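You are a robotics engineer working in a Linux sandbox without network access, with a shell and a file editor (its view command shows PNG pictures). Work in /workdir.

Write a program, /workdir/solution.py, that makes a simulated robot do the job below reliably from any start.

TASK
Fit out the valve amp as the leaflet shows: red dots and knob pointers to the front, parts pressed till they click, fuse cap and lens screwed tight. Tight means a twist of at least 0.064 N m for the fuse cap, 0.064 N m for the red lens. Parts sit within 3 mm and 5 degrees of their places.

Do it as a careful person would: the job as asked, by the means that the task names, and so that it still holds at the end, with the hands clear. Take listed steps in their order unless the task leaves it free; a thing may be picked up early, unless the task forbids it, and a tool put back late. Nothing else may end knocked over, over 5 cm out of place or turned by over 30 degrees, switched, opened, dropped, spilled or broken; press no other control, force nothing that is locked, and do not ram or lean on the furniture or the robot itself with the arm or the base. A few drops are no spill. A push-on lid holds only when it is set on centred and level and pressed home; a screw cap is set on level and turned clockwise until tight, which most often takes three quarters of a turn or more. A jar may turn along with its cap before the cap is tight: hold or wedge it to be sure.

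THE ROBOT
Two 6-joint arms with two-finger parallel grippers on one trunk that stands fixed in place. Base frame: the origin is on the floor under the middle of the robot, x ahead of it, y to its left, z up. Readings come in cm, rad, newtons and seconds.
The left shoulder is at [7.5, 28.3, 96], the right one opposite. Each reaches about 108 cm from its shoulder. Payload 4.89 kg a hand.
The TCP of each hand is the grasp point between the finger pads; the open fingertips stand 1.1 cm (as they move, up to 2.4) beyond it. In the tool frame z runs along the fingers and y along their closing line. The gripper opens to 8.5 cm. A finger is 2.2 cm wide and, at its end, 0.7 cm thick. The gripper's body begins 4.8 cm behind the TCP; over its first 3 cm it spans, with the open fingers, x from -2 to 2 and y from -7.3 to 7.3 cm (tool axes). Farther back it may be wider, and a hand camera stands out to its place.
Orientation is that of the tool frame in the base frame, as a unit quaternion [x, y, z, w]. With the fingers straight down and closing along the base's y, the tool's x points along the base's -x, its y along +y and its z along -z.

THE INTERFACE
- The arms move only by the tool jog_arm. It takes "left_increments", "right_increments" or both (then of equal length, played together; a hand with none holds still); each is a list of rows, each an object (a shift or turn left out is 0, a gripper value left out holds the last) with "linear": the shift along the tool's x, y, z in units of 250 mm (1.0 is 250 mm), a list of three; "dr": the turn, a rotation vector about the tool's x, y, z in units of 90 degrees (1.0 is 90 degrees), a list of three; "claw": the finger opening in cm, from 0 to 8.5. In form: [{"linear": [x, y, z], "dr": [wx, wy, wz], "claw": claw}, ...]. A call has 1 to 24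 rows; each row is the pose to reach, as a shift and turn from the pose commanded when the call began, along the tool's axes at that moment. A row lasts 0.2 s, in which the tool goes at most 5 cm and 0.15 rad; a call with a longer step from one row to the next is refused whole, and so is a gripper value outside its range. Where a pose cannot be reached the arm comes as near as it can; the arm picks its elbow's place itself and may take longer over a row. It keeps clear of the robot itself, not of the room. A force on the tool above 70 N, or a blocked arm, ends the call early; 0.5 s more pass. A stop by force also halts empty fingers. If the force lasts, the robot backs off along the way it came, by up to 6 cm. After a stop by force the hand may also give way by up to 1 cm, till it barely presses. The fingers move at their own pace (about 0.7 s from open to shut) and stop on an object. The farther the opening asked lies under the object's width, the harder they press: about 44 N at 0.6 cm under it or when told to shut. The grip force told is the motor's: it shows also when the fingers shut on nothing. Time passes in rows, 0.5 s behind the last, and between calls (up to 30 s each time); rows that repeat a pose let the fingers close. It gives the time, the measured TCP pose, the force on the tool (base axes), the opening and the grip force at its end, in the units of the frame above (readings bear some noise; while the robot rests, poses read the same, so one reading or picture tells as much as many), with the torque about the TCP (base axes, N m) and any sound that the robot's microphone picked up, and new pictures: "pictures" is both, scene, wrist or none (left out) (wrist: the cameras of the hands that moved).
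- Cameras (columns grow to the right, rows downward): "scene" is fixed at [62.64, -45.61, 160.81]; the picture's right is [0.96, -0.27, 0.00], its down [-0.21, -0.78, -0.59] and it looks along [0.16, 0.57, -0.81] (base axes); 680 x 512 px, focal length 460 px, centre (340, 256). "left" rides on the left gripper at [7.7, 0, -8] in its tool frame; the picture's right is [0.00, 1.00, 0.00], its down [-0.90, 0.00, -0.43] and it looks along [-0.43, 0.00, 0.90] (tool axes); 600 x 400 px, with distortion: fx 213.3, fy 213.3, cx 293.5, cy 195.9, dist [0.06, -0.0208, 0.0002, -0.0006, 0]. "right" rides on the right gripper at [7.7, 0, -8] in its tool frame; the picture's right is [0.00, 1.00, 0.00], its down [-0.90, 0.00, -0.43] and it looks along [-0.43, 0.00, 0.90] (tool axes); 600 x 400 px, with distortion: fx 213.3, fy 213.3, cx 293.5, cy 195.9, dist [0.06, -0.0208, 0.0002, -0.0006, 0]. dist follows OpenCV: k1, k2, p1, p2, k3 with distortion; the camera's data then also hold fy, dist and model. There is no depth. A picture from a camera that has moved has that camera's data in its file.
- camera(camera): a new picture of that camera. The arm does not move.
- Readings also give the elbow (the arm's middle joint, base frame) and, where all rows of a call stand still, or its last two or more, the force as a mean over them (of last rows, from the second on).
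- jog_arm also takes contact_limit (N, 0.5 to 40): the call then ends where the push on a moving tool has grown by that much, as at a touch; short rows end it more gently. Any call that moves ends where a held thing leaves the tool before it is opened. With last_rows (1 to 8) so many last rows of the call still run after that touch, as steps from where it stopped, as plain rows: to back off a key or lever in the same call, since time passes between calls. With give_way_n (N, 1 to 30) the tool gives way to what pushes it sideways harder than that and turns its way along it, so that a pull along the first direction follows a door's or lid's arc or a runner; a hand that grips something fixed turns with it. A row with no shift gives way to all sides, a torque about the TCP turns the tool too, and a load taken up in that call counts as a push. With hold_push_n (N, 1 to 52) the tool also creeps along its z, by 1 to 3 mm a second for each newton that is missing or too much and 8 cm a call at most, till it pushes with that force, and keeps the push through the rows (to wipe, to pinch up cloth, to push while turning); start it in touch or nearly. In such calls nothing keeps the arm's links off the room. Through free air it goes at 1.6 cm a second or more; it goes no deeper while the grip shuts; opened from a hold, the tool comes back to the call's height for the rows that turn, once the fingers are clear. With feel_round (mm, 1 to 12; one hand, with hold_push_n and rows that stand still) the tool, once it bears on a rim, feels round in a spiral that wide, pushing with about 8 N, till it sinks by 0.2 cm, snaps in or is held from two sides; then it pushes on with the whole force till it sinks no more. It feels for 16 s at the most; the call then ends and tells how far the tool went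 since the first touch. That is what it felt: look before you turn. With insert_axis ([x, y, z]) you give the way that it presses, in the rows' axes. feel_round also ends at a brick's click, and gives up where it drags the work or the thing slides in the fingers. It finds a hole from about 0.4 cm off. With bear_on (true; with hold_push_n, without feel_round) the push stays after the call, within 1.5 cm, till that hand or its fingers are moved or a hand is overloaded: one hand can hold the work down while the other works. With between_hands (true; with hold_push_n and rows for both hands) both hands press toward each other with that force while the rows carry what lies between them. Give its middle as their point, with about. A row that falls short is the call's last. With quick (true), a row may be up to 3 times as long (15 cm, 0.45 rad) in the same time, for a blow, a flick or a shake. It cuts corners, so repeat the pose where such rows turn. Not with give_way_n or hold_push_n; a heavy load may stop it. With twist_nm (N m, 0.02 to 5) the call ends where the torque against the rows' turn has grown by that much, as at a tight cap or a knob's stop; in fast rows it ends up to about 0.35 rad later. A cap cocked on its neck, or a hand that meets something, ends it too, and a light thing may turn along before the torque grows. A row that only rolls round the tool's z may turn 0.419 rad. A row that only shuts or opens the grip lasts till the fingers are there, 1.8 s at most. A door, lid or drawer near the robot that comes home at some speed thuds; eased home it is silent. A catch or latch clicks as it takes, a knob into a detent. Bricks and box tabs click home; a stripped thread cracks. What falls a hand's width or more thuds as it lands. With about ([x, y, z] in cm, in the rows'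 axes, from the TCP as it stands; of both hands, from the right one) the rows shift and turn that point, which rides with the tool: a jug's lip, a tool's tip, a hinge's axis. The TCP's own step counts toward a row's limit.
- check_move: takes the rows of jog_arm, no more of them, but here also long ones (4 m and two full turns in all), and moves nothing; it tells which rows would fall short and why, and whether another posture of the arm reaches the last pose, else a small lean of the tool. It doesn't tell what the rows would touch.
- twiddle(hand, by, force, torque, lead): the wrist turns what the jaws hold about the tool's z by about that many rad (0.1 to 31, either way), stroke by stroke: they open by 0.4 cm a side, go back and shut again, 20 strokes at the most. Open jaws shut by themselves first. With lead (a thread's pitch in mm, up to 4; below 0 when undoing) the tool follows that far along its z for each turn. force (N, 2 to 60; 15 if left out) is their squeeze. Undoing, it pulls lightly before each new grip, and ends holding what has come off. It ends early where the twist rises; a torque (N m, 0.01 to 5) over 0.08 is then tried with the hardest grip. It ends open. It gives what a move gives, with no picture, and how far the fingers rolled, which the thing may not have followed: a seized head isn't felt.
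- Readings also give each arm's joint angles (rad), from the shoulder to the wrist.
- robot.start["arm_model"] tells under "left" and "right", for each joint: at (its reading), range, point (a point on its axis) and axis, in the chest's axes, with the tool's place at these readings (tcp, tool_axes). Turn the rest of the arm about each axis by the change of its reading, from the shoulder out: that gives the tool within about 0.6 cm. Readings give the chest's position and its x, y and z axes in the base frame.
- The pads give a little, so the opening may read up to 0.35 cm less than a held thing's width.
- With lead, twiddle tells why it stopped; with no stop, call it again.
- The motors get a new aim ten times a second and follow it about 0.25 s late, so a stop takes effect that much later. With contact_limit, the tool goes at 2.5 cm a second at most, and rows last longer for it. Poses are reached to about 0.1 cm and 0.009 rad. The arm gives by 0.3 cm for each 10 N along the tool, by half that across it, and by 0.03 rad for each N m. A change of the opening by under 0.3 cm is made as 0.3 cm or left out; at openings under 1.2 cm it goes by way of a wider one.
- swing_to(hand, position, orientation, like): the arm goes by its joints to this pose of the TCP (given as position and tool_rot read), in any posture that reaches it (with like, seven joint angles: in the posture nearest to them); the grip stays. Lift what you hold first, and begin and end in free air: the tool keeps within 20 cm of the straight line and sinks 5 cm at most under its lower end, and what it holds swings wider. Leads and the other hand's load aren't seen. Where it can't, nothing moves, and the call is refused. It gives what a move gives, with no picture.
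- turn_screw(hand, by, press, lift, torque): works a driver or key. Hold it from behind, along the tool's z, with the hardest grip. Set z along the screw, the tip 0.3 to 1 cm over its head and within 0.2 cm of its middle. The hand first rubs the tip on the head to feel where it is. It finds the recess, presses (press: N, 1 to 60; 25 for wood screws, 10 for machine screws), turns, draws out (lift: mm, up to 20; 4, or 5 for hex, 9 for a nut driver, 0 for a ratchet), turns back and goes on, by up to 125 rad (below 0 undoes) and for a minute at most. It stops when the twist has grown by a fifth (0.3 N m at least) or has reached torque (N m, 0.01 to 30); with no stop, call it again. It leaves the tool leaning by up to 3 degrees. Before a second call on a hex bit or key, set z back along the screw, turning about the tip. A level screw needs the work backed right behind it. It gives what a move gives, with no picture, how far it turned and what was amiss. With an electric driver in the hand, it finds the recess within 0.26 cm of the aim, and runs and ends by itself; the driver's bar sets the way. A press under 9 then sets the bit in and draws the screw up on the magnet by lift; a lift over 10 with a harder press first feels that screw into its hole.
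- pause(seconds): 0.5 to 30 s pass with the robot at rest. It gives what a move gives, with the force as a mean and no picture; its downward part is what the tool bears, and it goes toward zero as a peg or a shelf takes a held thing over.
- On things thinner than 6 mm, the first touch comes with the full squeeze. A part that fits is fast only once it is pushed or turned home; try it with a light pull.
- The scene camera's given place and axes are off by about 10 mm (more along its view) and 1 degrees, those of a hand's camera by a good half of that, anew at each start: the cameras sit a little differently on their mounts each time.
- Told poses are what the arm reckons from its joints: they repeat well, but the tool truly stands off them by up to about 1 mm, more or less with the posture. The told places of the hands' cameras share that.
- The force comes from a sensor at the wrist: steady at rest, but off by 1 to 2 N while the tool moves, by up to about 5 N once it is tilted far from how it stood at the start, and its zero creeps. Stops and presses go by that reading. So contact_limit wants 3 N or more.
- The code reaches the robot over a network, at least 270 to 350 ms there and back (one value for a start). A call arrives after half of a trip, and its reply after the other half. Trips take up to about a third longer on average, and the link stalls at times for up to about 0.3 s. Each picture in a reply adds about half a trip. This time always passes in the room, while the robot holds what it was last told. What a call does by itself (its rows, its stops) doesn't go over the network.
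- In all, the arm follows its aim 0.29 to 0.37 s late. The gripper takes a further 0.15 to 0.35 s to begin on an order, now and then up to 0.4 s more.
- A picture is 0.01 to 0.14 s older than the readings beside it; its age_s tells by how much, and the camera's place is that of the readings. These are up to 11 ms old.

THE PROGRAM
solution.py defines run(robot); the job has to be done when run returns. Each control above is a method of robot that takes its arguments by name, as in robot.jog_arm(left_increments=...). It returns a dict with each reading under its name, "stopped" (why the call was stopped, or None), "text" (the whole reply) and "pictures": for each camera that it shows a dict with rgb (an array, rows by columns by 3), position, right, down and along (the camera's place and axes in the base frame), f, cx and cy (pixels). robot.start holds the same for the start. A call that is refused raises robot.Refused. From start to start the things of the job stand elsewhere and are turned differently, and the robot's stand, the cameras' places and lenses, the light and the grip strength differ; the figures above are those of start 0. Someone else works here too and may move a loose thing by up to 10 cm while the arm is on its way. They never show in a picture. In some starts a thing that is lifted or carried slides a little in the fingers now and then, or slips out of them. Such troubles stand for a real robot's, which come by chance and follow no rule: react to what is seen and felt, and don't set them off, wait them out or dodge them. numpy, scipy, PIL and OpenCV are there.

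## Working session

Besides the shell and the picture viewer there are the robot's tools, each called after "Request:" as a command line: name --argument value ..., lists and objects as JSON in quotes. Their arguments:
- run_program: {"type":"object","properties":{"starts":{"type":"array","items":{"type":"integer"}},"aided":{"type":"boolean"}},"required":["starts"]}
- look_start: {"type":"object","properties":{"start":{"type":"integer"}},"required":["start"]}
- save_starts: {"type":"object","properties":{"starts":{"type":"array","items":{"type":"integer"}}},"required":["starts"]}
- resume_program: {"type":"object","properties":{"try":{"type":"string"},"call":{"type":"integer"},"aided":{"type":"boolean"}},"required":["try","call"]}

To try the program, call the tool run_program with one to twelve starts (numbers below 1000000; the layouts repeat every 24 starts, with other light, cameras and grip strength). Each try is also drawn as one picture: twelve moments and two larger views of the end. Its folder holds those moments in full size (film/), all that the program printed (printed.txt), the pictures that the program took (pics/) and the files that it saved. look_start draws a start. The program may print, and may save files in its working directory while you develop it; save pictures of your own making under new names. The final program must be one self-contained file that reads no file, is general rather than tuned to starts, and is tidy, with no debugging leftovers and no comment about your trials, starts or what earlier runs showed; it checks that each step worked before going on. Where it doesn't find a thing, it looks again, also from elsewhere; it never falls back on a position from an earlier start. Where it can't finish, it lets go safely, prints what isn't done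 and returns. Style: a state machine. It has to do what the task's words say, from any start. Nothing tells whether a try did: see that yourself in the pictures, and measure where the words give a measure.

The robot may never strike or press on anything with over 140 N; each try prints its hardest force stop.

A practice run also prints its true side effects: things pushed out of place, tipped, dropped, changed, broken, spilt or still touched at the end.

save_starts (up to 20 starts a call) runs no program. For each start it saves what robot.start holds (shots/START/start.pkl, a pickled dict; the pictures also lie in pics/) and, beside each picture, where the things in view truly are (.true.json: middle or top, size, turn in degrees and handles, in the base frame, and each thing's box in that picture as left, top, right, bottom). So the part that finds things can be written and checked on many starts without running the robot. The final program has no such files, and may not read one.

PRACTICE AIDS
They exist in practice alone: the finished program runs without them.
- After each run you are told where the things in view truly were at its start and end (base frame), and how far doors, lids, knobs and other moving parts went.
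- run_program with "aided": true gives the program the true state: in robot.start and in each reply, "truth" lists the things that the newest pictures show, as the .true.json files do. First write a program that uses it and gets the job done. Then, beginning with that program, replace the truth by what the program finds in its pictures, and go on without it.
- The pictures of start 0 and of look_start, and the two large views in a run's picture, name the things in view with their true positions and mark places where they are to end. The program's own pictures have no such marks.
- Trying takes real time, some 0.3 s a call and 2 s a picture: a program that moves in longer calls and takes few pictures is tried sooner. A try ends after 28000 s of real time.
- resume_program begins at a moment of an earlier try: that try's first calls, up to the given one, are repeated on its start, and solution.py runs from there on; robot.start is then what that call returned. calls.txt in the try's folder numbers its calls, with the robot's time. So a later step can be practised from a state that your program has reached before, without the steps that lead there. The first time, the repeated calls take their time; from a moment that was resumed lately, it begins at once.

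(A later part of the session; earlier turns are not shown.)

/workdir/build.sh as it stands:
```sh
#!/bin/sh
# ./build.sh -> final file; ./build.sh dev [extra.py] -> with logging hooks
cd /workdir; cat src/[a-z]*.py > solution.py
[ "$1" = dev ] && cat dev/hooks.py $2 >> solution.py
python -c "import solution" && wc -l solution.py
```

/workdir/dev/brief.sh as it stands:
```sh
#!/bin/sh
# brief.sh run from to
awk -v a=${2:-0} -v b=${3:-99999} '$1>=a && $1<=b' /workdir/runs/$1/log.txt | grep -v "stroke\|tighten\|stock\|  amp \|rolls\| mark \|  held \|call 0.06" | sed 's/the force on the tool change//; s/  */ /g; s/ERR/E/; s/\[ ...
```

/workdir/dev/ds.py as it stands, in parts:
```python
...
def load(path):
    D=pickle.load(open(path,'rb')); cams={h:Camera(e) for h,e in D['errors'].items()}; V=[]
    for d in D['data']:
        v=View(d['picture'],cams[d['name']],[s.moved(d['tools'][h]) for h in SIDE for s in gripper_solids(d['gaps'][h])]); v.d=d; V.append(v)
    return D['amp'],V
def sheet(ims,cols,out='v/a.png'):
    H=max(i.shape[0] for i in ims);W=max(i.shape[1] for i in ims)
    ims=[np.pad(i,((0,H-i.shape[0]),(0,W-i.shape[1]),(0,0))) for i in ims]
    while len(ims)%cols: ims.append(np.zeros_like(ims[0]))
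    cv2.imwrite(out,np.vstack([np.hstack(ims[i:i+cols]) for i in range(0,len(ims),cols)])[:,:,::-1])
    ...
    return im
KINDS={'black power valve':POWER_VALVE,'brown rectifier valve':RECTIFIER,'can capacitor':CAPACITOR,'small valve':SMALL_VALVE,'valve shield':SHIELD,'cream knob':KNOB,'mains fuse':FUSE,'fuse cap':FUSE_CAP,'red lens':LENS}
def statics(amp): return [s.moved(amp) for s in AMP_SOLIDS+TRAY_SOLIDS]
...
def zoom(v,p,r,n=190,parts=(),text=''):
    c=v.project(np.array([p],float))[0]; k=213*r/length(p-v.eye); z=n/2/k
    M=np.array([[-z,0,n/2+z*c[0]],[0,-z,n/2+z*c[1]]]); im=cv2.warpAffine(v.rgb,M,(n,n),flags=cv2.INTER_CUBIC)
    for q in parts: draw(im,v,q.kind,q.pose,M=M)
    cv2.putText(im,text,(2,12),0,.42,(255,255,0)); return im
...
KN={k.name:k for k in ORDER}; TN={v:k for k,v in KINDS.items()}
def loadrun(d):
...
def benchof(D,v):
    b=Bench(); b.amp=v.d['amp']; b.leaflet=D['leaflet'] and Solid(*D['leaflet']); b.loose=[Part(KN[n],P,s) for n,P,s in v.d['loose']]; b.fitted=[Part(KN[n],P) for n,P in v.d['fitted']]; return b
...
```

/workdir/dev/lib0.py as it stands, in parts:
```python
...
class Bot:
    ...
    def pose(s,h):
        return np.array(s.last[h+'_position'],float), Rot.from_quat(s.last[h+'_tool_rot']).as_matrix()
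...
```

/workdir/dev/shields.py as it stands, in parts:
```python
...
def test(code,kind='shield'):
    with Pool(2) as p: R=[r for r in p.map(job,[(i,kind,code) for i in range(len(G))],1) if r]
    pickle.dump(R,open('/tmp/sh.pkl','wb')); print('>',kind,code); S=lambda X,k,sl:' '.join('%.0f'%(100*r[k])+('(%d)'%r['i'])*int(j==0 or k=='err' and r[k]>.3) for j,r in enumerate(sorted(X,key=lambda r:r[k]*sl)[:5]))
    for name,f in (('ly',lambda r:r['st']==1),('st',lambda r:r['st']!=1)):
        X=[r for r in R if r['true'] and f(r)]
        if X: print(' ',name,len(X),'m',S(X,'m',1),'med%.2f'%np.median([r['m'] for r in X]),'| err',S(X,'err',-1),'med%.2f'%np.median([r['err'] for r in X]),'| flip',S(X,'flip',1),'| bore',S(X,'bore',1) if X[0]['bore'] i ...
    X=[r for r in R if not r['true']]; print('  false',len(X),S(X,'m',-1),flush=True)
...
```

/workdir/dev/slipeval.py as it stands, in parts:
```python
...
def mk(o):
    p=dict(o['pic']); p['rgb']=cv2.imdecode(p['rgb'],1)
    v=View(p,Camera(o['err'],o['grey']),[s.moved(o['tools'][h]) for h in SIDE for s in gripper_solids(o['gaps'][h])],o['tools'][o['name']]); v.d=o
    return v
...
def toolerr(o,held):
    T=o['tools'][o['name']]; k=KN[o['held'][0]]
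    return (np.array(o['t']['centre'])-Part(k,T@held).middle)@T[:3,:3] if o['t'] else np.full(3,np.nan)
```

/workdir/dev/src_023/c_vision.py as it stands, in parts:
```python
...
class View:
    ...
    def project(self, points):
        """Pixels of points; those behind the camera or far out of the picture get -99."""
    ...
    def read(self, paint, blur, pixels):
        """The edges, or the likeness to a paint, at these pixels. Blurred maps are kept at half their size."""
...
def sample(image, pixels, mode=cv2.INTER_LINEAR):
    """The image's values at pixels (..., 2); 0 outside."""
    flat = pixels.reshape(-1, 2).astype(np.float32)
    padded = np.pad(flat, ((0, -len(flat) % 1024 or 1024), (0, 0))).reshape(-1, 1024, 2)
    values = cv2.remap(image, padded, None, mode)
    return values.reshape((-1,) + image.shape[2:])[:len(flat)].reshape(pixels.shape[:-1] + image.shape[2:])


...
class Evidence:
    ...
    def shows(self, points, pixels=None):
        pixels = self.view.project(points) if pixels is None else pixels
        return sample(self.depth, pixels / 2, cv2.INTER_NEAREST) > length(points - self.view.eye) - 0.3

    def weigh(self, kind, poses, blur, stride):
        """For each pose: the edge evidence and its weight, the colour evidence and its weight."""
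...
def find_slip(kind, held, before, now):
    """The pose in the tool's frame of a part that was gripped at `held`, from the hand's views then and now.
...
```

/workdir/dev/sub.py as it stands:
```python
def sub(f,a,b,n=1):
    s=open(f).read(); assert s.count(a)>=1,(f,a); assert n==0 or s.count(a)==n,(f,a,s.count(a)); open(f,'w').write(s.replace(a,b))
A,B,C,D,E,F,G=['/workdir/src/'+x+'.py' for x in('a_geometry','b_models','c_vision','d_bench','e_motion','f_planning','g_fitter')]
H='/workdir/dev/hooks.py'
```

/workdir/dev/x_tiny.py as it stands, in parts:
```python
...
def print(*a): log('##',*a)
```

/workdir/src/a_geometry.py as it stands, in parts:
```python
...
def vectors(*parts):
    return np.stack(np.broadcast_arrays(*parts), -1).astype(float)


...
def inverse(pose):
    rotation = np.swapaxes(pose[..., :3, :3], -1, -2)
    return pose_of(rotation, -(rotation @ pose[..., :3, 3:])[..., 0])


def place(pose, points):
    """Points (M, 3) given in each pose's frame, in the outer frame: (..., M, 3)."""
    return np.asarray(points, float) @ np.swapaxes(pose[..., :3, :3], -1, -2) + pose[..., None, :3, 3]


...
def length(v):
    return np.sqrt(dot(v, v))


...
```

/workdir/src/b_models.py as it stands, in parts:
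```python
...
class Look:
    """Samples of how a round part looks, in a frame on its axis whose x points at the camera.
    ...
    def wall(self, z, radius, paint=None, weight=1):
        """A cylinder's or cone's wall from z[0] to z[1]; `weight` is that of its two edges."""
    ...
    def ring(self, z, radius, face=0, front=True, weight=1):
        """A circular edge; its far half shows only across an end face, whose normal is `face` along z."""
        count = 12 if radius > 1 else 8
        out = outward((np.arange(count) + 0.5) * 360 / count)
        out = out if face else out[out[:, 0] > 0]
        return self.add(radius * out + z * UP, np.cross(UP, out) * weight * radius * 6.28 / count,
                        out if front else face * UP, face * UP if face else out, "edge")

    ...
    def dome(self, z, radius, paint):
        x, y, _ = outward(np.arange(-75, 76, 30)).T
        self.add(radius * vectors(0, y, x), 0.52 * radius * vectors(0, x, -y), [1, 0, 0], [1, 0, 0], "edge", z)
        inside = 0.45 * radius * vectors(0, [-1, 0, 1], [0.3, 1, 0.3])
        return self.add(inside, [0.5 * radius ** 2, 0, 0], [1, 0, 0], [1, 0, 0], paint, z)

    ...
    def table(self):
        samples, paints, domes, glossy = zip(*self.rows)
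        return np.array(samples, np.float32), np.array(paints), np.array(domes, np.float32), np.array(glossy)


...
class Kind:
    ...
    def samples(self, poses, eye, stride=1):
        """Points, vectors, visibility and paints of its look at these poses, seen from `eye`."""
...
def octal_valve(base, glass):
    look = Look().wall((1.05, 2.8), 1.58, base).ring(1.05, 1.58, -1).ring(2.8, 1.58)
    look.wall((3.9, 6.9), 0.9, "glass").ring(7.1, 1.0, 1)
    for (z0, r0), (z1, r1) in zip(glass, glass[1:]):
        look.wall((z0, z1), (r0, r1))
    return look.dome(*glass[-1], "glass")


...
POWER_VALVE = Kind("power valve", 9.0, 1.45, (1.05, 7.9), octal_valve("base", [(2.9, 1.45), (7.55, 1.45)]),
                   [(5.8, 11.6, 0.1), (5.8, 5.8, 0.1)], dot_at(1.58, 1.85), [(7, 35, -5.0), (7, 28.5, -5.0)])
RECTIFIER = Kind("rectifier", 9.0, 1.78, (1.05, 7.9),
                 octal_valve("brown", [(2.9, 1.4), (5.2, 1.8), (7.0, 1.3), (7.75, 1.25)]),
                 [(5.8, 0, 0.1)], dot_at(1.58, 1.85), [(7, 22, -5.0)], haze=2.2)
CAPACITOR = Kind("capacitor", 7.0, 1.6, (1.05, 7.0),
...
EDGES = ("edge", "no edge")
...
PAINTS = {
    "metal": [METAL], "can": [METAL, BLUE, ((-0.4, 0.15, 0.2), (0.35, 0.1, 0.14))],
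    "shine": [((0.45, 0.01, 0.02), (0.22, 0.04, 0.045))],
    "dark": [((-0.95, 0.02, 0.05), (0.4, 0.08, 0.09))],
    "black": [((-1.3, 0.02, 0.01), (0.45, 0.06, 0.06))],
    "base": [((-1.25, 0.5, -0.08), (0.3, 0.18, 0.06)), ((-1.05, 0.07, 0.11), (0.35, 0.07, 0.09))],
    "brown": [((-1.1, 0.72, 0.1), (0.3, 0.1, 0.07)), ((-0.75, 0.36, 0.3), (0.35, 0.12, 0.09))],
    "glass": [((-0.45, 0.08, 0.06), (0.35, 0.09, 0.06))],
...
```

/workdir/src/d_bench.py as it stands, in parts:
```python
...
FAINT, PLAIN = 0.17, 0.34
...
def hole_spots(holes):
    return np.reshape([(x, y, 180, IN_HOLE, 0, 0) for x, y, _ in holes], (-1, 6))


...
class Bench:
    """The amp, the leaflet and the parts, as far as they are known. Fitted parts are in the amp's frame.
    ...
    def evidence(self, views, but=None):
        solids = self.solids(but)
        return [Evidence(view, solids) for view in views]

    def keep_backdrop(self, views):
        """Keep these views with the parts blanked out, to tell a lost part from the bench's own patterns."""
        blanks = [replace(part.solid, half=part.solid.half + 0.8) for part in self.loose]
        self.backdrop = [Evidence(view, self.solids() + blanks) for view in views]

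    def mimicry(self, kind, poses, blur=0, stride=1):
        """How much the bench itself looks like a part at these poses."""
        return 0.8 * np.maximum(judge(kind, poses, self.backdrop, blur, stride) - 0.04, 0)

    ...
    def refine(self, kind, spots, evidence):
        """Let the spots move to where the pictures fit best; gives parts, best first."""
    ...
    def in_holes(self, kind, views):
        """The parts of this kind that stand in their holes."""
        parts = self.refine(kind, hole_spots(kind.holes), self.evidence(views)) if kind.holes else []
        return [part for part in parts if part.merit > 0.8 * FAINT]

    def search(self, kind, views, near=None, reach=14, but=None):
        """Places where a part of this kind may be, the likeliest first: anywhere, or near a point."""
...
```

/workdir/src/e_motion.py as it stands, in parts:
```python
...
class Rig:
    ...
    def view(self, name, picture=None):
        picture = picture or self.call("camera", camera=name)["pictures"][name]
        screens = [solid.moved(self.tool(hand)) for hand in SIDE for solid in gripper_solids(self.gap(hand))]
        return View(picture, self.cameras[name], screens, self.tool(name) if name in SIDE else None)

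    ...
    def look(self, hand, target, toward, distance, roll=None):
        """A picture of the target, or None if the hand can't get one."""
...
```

```bash
cd /workdir && cat > /tmp/t.py <<'EOF'
import pickle
D=pickle.load(open('runs/028_start35/shots.pkl','rb')); last=None
for x in D['data']:
    T=[(t['centre'],t['yaw'],t['tilt']) for t in x['truth'] or [] if t['name']=='black power valve']
    if T and T!=last and len(T)==2: print(round(x['time']),x['state'],T); last=T
EOF
python /tmp/t.py; cat runs/028_start35/printed.txt | head
```

```text
9 find_amp [([83.5, 53.5, 79.2], -65.0, 0), ([83.5, 47.0, 79.2], -120.0, 0)]
198 recover [([83.5, 53.5, 79.2], -65.0, 0), ([82.3, 30.0, 86.4], -94.0, 1)]
204 line_up [([83.5, 53.5, 79.2], -65.0, 0), ([83.7, 47.0, 80.2], -94.0, 2)]
231 look_around [([83.5, 53.5, 79.2], -65.0, 0), ([83.6, 47.0, 79.2], -96.0, 0)]
271 line_up [([82.3, 30.0, 86.3], -89.0, 0), ([83.6, 47.0, 79.2], -96.0, 0)]
280 press_home [([82.3, 30.0, 84.4], -89.0, 0), ([83.6, 47.0, 79.2], -96.0, 0)]
299 inspect [([82.3, 30.1, 84.3], -89.0, 0), ([83.6, 47.0, 79.2], -96.0, 0)]
1621 look_around [([82.4, 30.0, 84.4], -75.0, 0), ([83.6, 47.0, 79.2], -96.0, 0)]
SKIP lens
END notes 0 fitted 5 t 4023.6 cpu366 MB 507
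```

```bash
cd /workdir && W=150 dev/brief.sh 028_start35 1440 1660; cat > /tmp/t.py <<'EOF'
import pickle,numpy as np
D=pickle.load(open('runs/028_start35/shots.pkl','rb')); last=None
for x in D['data']:
    T=[(t['centre'],t['yaw'],t['tilt']) for t in x['truth'] or [] if t['name']=='black power valve' and t['centre'][2]>82]
    if 1540<x['time']<1630: print(round(x['time']),x['state'],x['name'],T,(x['tools'][x['name']][:3,3]-D['amp'][:3,3]).round(1))
EOF
python /tmp/t.py; awk '$0~/16[0-2][0-9]\./' runs/028_start35/calls.txt | cut -c1-160 | head -20
```

```text
1448 exam l 3 lens [10.8 3.5 179.1 1. 0. 0. ] m0.19 
1448 plan 6.8 left tilt100 lean6 tip0.6 w 1.8 -> [-2. 31. 270. 1. 0. 0.]
1459 call 7 F [0. -0.7 0.5] M-0.010 gap 2.41 
1462 ## pick: touched something at the lens
1478 exam l 0 lens [10.8 3.5 179.1 1. 0. 0. ] m0.19 
1478 ## the lens is no longer where it was
1514 exam l 3 lens [10.7 0.6 183.8 1. 0. 0. ] m0.18 
1530 exam l 0 lens [10.7 0.6 183.8 1. 0. 0. ] m0.18 
1530 ## the lens is no longer where it was
1571 exam l 0 lens [10.1 12.4 176.4 1. 0.1 -2.2] m0.23 
1592 exam l 3 lens [10.7 12.8 179.3 1. 0. 0. ] m0.20 
1612 exam l 0 lens [10.7 12.8 179.3 1. 0. 0. ] m0.20 
1612 ## the lens is no longer where it was
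1619 call F [0.8 0.6 -0.2] M-0.050 gap 8.53 pop None
1649 exam l 0 lens [11. 22.9 179.7 1. -0.1 4.6] m0.23 
1543 look_around left [([82.3, 30.1, 84.3], -89.0, 0)] [14.   6.6 12.5]
1550 look_around left [([82.3, 30.1, 84.3], -89.0, 0)] [13.3 -4.8 10.7]
1554 look_around left [([82.3, 30.1, 84.3], -89.0, 0)] [12.8  2.7 10.5]
1559 take_stock left [([82.3, 30.1, 84.3], -89.0, 0)] [14.2 12.5  5.8]
1562 take_stock left [([82.3, 30.1, 84.3], -89.0, 0)] [14.4 12.4  5.6]
1571 take_stock left [([82.3, 30.1, 84.3], -89.0, 0)] [10.2 11.8  4.4]
1578 take_stock left [([82.3, 30.1, 84.3], -89.0, 0)] [ 5.2 11.5  6.1]
1585 take_stock left [([82.3, 30.1, 84.3], -89.0, 0)] [11.2  9.6  5.1]
1592 take_stock left [([82.3, 30.1, 84.3], -89.0, 0)] [12.4 12.7  4.1]
1600 inspect left [([82.3, 30.1, 84.3], -89.0, 0)] [12.   8.2  4.5]
1603 inspect left [([82.3, 30.1, 84.3], -89.0, 0)] [12.3 11.5  5. ]
1612 inspect left [([82.3, 30.1, 84.3], -89.0, 0)] [10.1 12.2  3.4]
1621 look_around left [([82.4, 30.0, 84.4], -75.0, 0)] [ 6.9 13.9 11.3]
1625 look_around left [([82.4, 30.0, 84.4], -75.0, 0)] [10.9 21.  10.2]
1629 look_around left [([82.4, 30.0, 84.4], -75.0, 0)] [10.4  5.5 10.1]
844 1600.3 s jog_arm
845 1600.6 s camera
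846 1602.3 s jog_arm
847 1603.4 s jog_arm
848 1603.7 s camera
849 1609.9 s jog_arm
850 1611.2 s jog_arm
851 1612.3 s jog_arm
852 1612.6 s camera
853 1618.9 s jog_arm
854 1620.0 s jog_arm
855 1621.1 s jog_arm
856 1621.4 s camera
857 1623.5 s jog_arm
858 1624.6 s jog_arm
859 1624.9 s camera
860 1627.6 s jog_arm
861 1628.8 s jog_arm
862 1629.1 s camera
```

```bash
cd /workdir && sed -n 80,100p dev/ds.py; cat > /tmp/t.py <<'EOF'
exec(open('dev/ds.py').read())
np.set_printoptions(precision=2,suppress=True,linewidth=200)
ims=[]
for d,t,k,c in (('028_start33',201,RECTIFIER,(1.8,-2.8)),('028_start38',194,POWER_VALVE,(11.3,19.7)),('028_start64',187,RECTIFIER,(17.4,5.3))):
    D,V=loadrun(d); W=[v for v in V if v.d['time']>t and v.d['state']=='look_around' and v.d['time']<t+40][:4]
    b=benchof(D,W[0]); 
    for v in W: print([(place(inverse(b.amp),[x['centre']])[0],x['tilt']) for x in v.d['truth'] if KINDS.get(x['name']) is k and x['tilt']>20])
    x=[x for x in W[-1].d['truth'] if KINDS.get(x['name']) is k and x['tilt']>20][0]; c=place(inverse(b.amp),[x['centre']])[0]
    P=b.refine(k,vectors(c[0],c[1],np.arange(0,360,10),1,0,0),b.evidence(W))[:2]
    print([(p.spot,p.merit) for p in P])
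    ims+=[zoom(v,x['centre'],8,250,P[:1]) for v in W]
sheet(ims,4)
EOF
python /tmp/t.py
```

```text
def benchof(D,v):
    b=Bench(); b.amp=v.d['amp']; b.leaflet=D['leaflet'] and Solid(*D['leaflet']); b.loose=[Part(KN[n],P,s) for n,P,s in v.d['loose']]; b.fitted=[Part(KN[n],P) for n,P in v.d['fitted']]; return b
np.set_printoptions(precision=2,suppress=True,linewidth=200)
[(array([ 1.83, -2.78,  2.06]), 83)]
[(array([ 1.83, -2.78,  2.06]), 83)]
[(array([ 1.83, -2.78,  2.06]), 83)]
[(array([ 1.83, -2.78,  2.06]), 83)]
[(array([  1.83,  -2.67, 212.2 ,   1.  ,  -0.23,  -2.7 ]), np.float64(0.16044851056095238)), (array([  1.76,  -2.66, 213.32,   1.  ,  -0.1 ,   0.5 ]), np.float64(0.1561279997091623))]
[(array([11.26, 19.65, -2.87]), 90)]
[(array([11.26, 19.65, -2.87]), 90)]
[(array([11.26, 19.65, -2.87]), 90)]
[(array([11.26, 19.65, -2.87]), 90)]
[(array([11.33, 19.62, 39.61,  1.  ,  0.09, -1.24]), np.float64(0.20661776588457953)), (array([11.26, 19.65, 40.69,  1.  ,  0.01,  0.57]), np.float64(0.191802707415736))]
[(array([17.41,  5.35, -4.11]), 88)]
[(array([17.41,  5.35, -4.11]), 88)]
[(array([17.41,  5.35, -4.11]), 88)]
[(array([17.41,  5.35, -4.11]), 88)]
[(array([ 17.43,   5.37, 267.59,   1.  ,  -0.16,  -0.68]), np.float64(0.19892624432894326)), (array([ 17.45,   5.35, 266.06,   1.  ,  -0.16,  -0.47]), np.float64(0.19782514194653433))]
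```

View /workdir/v/a.png

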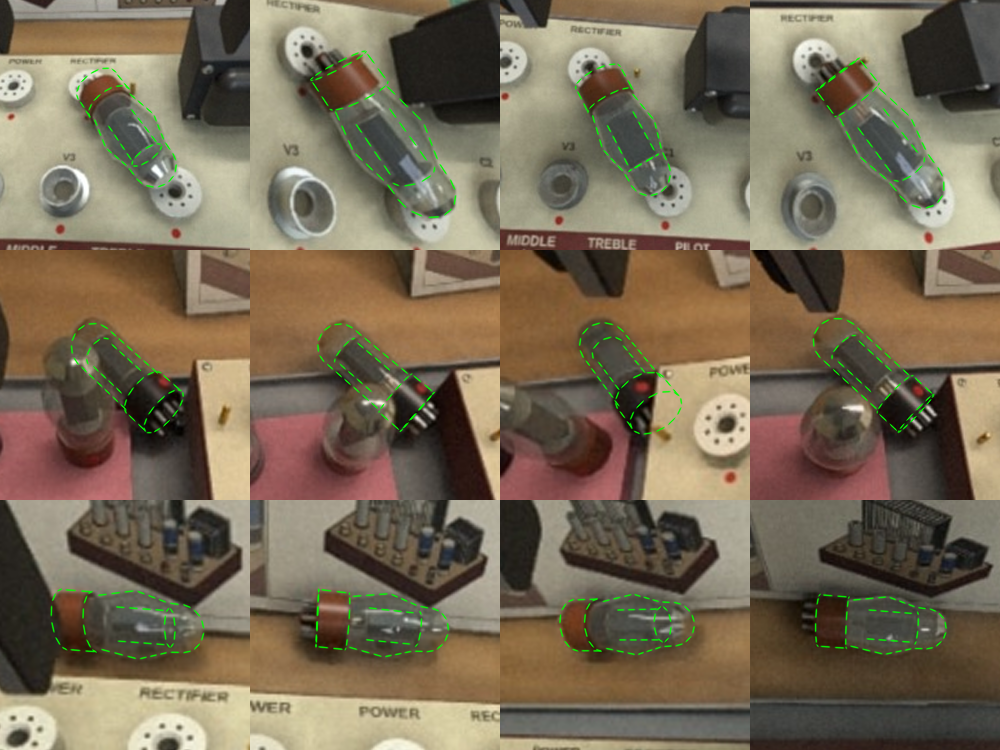

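```bash
cd /workdir && cat > /tmp/t.py <<'EOF'
exec(open('dev/ds.py').read())
from multiprocessing import Pool
cases=[]
for d,t,k in (('028_start33',201,RECTIFIER),('028_start38',194,POWER_VALVE),('028_start64',187,RECTIFIER)):
    D,V=loadrun(d); W=[v for v in V if v.d['time']>t and v.d['state']=='look_around' and v.d['time']<t+40][:4]
    v0=[v for v in V if v.d['state']=='inspect'][0]; b0=benchof(D,v0); S=[v for v in V if v.d['time']<v0.d['time'] and v.d['state'] in('survey','find_amp')]; b0.keep_backdrop(S)
    b=benchof(D,W[0]); b.backdrop=b0.backdrop
    x=[x for x in W[-1].d['truth'] if KINDS.get(x['name']) is k and x['tilt']>20][0]; c=place(inverse(b.amp),[x['centre']])[0]
    P=b.refine(k,vectors(c[0],c[1],np.arange(0,360,10),1,0,0),b.evidence(W))[0]
    E=b.evidence(W); s=sum(e.weigh(k,P.pose[None],0,1) for e in E)[:,0]; print(d,s[0]/s[1],s[2]/s[3],s)
    for paint in set(k.look.table[1])-set(EDGES):
        T=[];L=[]
        for e in E:
            p,st,f,pa=k.samples(P.pose[None],e.view.eye); m=(pa==paint)&f[0]&e.shows(p[0]); px=e.view.project(p[0][m]); T+=list(sample(e.view.tones,px)); L+=list(e.view.read(paint,0,px))
        print('  ',paint,np.mean(T,0),np.std(T,0),np.mean(L))
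EOF
python /tmp/t.py
```

```text
028_start33 0.2661445 0.012198423 [ 481.52 1809.24    7.12  583.52]
   brown [-0.4   0.43  0.37] [0.33 0.13 0.1 ] 0.12400111
   glass [-0.14 -0.03  0.04] [0.31 0.02 0.04] -0.037605237
028_start38 0.29847932 0.09025869 [239.57 802.63  28.21 312.56]
   base [-0.94  0.29  0.1 ] [0.35 0.21 0.07] -0.020293914
   glass [-0.27  0.02  0.1 ] [0.13 0.05 0.06] 0.2898999
028_start64 0.28105494 0.11041373 [ 296.51 1054.99   40.22  364.27]
   brown [-0.83  0.52  0.42] [0.36 0.06 0.13] 0.057520673
   glass [-0.3   0.    0.05] [0.22 0.03 0.04] 0.15001053
```

```bash
cd /workdir && cat > dev/octal.py <<'EOF'
exec(open('dev/ds.py').read())
from multiprocessing import Pool
def variant(base, glass):
    look = Look().wall((1.05, 2.8), 1.58, base, weight=2).ring(1.05, 1.58, -1, weight=1.5).ring(2.8, 1.58, weight=1.5)
    look.wall((0.1, 1.0), 0.95).wall((3.9, 6.9), 0.9, "glass", weight=1.3)
    for (z0, r0), (z1, r1) in zip(glass, glass[1:]):
        look.wall((z0, z1), (r0, r1), weight=0.7)
    return look.dome(*glass[-1], "glass")
if 'v' in sys.argv:
    POWER_VALVE.look=variant("base", [(2.9, 1.45), (7.55, 1.45)]); RECTIFIER.look=variant("brown", [(2.9, 1.4), (5.2, 1.8), (7.0, 1.3), (7.75, 1.25)])
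    PAINTS['brown'][1]=((-0.7,0.48,0.38),(0.4,0.1,0.12))
def job(a):
    d,t,k=a; k=KN[k]
    D,V=loadrun(d); W=[v for v in V if v.d['time']>t and v.d['state']=='look_around' and v.d['time']<t+40][:4]
    v0=[v for v in V if v.d['state']=='inspect'][0]; b0=benchof(D,v0); S=[v for v in V if v.d['time']<v0.d['time'] and v.d['state'] in('survey','find_amp')]; b0.keep_backdrop(S)
    b=benchof(D,W[0]); b.backdrop=b0.backdrop
    x=[x for x in W[-1].d['truth'] if KINDS.get(x['name']) is k and x['tilt']>20][0]; c=place(inverse(b.amp),[x['centre']])[0]
    P=b.refine(k,vectors(c[0],c[1],np.arange(0,360,10),1,0,0),b.evidence(W))[0]
    out='%s true %.2f mim %.2f'%(d,P.merit,b.mimicry(k,P.pose[None])[0])
    global FAINT; FAINT=.1
    R=b.search(k,W,place(b.amp,[k.seats[0]])[0]); out+=' found '+' '.join('%.2f%s'%(p.merit,'*' if length(p.middle-x['centre'])<2 else '') for p in R[:9])
    e=Bench(); e.amp=b.amp; e.leaflet=b.leaflet; out+=' holes '+str([round(p.merit,2) for p in e.in_holes(k,S)])
    out+=' empty '+str([round(p.merit,2) for p in b.refine(k,hole_spots(k.holes),b.evidence(W))])
    return out.replace('np.float64','')
with Pool(2) as p:
    for r in p.imap(job,(('028_start33',201,'rectifier'),('028_start38',194,'power valve'),('028_start64',187,'rectifier'))): print(r)
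EOF
export OMP_NUM_THREADS=1; python dev/octal.py; python dev/octal.py v
```

```text
028_start33 true 0.16 mim 0.00 found 0.16* 0.13* 0.13 holes [(0.36)] empty [(-0.14)]
028_start38 true 0.21 mim 0.00 found 0.20* 0.14 0.15* 0.15 0.15 0.13 0.13 0.12* 0.13 holes [(0.33), (0.32)] empty [(0.34), (-0.19)]
028_start64 true 0.19 mim 0.00 found 0.20* 0.17* 0.10* holes [(0.35)] empty [(-0.1)]
028_start33 true 0.19 mim 0.00 found 0.18* 0.13* 0.10 holes [(0.42)] empty [(-0.14)]
028_start38 true 0.21 mim 0.00 found 0.19* 0.17* 0.17 0.17 0.15* 0.15 0.15 0.15 0.13 holes [(0.36), (0.35)] empty [(0.37), (-0.18)]
028_start64 true 0.26 mim 0.00 found 0.26* 0.20* 0.15* holes [(0.41)] empty [(-0.11)]
```

```bash
cd /workdir && cat dev/slipeval.py | head -40; cat dev/slips3.py | head -30
```

```text
exec(open('dev/ds.py').read())
def mk(o):
    p=dict(o['pic']); p['rgb']=cv2.imdecode(p['rgb'],1)
    v=View(p,Camera(o['err'],o['grey']),[s.moved(o['tools'][h]) for h in SIDE for s in gripper_solids(o['gaps'][h])],o['tools'][o['name']]); v.d=o
    return v
S=pickle.load(open('dev/slips.pkl','rb'))
def toolerr(o,held):
    T=o['tools'][o['name']]; k=KN[o['held'][0]]
    return (np.array(o['t']['centre'])-Part(k,T@held).middle)@T[:3,:3] if o['t'] else np.full(3,np.nan)
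exec(open('dev/ds.py').read())
import os
OUT=[]
for d in sorted(glob.glob('runs/02[0-9]_start*')):
    if not os.path.exists(d+'/shots.pkl'): continue
    D,V=loadrun(d.split('/')[1]); g=None
    def pack(v): x=v.d; return dict(run=d[5:],pic=x['picture'],name=x['name'],err=D['errors'][x['name']],grey=v.camera.grey,tools=x['tools'],gaps=x['gaps'],held=x['held'],t=tnear(v,heldof(v)),state=x['state'],time=x['time'])
    for v in V:
        x=v.d
        if x['held'] and x['state']=='lift': g=pack(v)
        if x['held'] and x['state'] in('line_up','recover') and g: OUT.append((g,pack(v)))
pickle.dump(OUT,open('dev/slips.pkl','wb')); print(len(OUT))
```

```bash
cd /workdir && cat > dev/octslip.py <<'EOF'
exec(open('dev/slipeval.py').read())
from multiprocessing import Pool
def job(x):
    a,b=x; k=KN[a['held'][0]]; P=find_slip(k,a['held'][1],mk(a),mk(b))
    e=toolerr(b,a['held'][1])
    return (a['run'],k.name,e,None if P is None else toolerr(b,P)) if P is not None or length(e)>.3 else None
X=[x for x in S if x[0]['held'][0] in('power valve','rectifier')]; print(len(X))
with Pool(2) as p:
    for r in p.imap(job,X):
        if r: print(*r)
EOF
export OMP_NUM_THREADS=1; python dev/octslip.py
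python - <<'EOF'
exec(open('dev/sub.py').read())
sub(B,'''    look = Look().wall((1.05, 2.8), 1.58, base).ring(1.05, 1.58, -1).ring(2.8, 1.58)
    look.wall((3.9, 6.9), 0.9, "glass").ring(7.1, 1.0, 1)
    for (z0, r0), (z1, r1) in zip(glass, glass[1:]):
        look.wall((z0, z1), (r0, r1))
''','''    look = Look().wall((1.05, 2.8), 1.58, base, weight=2).ring(1.05, 1.58, -1, weight=1.5).ring(2.8, 1.58, weight=1.5)
    look.wall((0.1, 1.0), 0.95).wall((3.9, 6.9), 0.9, "glass", weight=1.3)
    for (z0, r0), (z1, r1) in zip(glass, glass[1:]):
        look.wall((z0, z1), (r0, r1), weight=0.7)
''')
sub(B,"((-0.75, 0.36, 0.3), (0.35, 0.12, 0.09))","((-0.7, 0.46, 0.37), (0.4, 0.1, 0.12))")
sub(B,"[(7, 35, -5.0), (7, 28.5, -5.0)])","[(7, 35, -5.0), (7, 28.5, -5.0)],\n                   gain=1.15)")
sub(B,"[(7, 22, -5.0)], haze=2.2)","[(7, 22, -5.0)], gain=1.15, haze=2.2)")
EOF
python dev/octslip.py
```

```text
51
51
```

```bash
cd /workdir
export OMP_NUM_THREADS=1; python dev/plantest.py 0 1 7 8; ./build.sh dev; ls runs | grep "^02[0-2]" | tr '\n' ' '
```

```text
start25 50s 110MB>171MB cag l15 | cap l90(13)>L4,23>l45>H0,25>l0 | cap l60(12)>H0,32>l0 | sma l53(11)>H-8,28>l0 | shi r38(9) | shi r90(16)>L-10,-34>l38 | shi RESCUEr90>L-10,-34>l38 | kno l15 | kno r15
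_start7 62s 109MB>167MB cag r15 | cap l45(11)>H0,25>l0 | cap l45(12)>H0,32>l0 | sma RESCUEFAIL | shi r60(12)>U-9,26>l0 | shi r90(15)>L-10,-34>r38 | shi r90(14)>L-9,23>l45
start40 48s 171MB>203MB cap r45(11)>H0,25>r0 | cap r90(14)>L8,-35>r45>H0,25>r0 | shi r30(8) | shi r60(13)>U-9,15>r0 | shi r60(11)>U-9,33>r0 | fus r15
start41 38s 167MB>167MB pow l15 | rec l15 | cag l30 | cap l45(11)>H0,25>l0 | cap l45(11)>H0,32>l0 | shi r38(7) | shi r60(15)>U-9,24>l0 | shi RESCUEr90>L-10,-34>l38 | kno r30(7) | kno r15 | kno r15 | kno r15
2409 solution.py
020_start0 020_start12 020_start22 020_start5 021_start12 021_start16 021_start17 021_start21 021_start22 021_start5 022_start1 022_start14 022_start17 022_start2 022_start21 022_start23 022_start3 022_start5 022_start6 022_start7 
```

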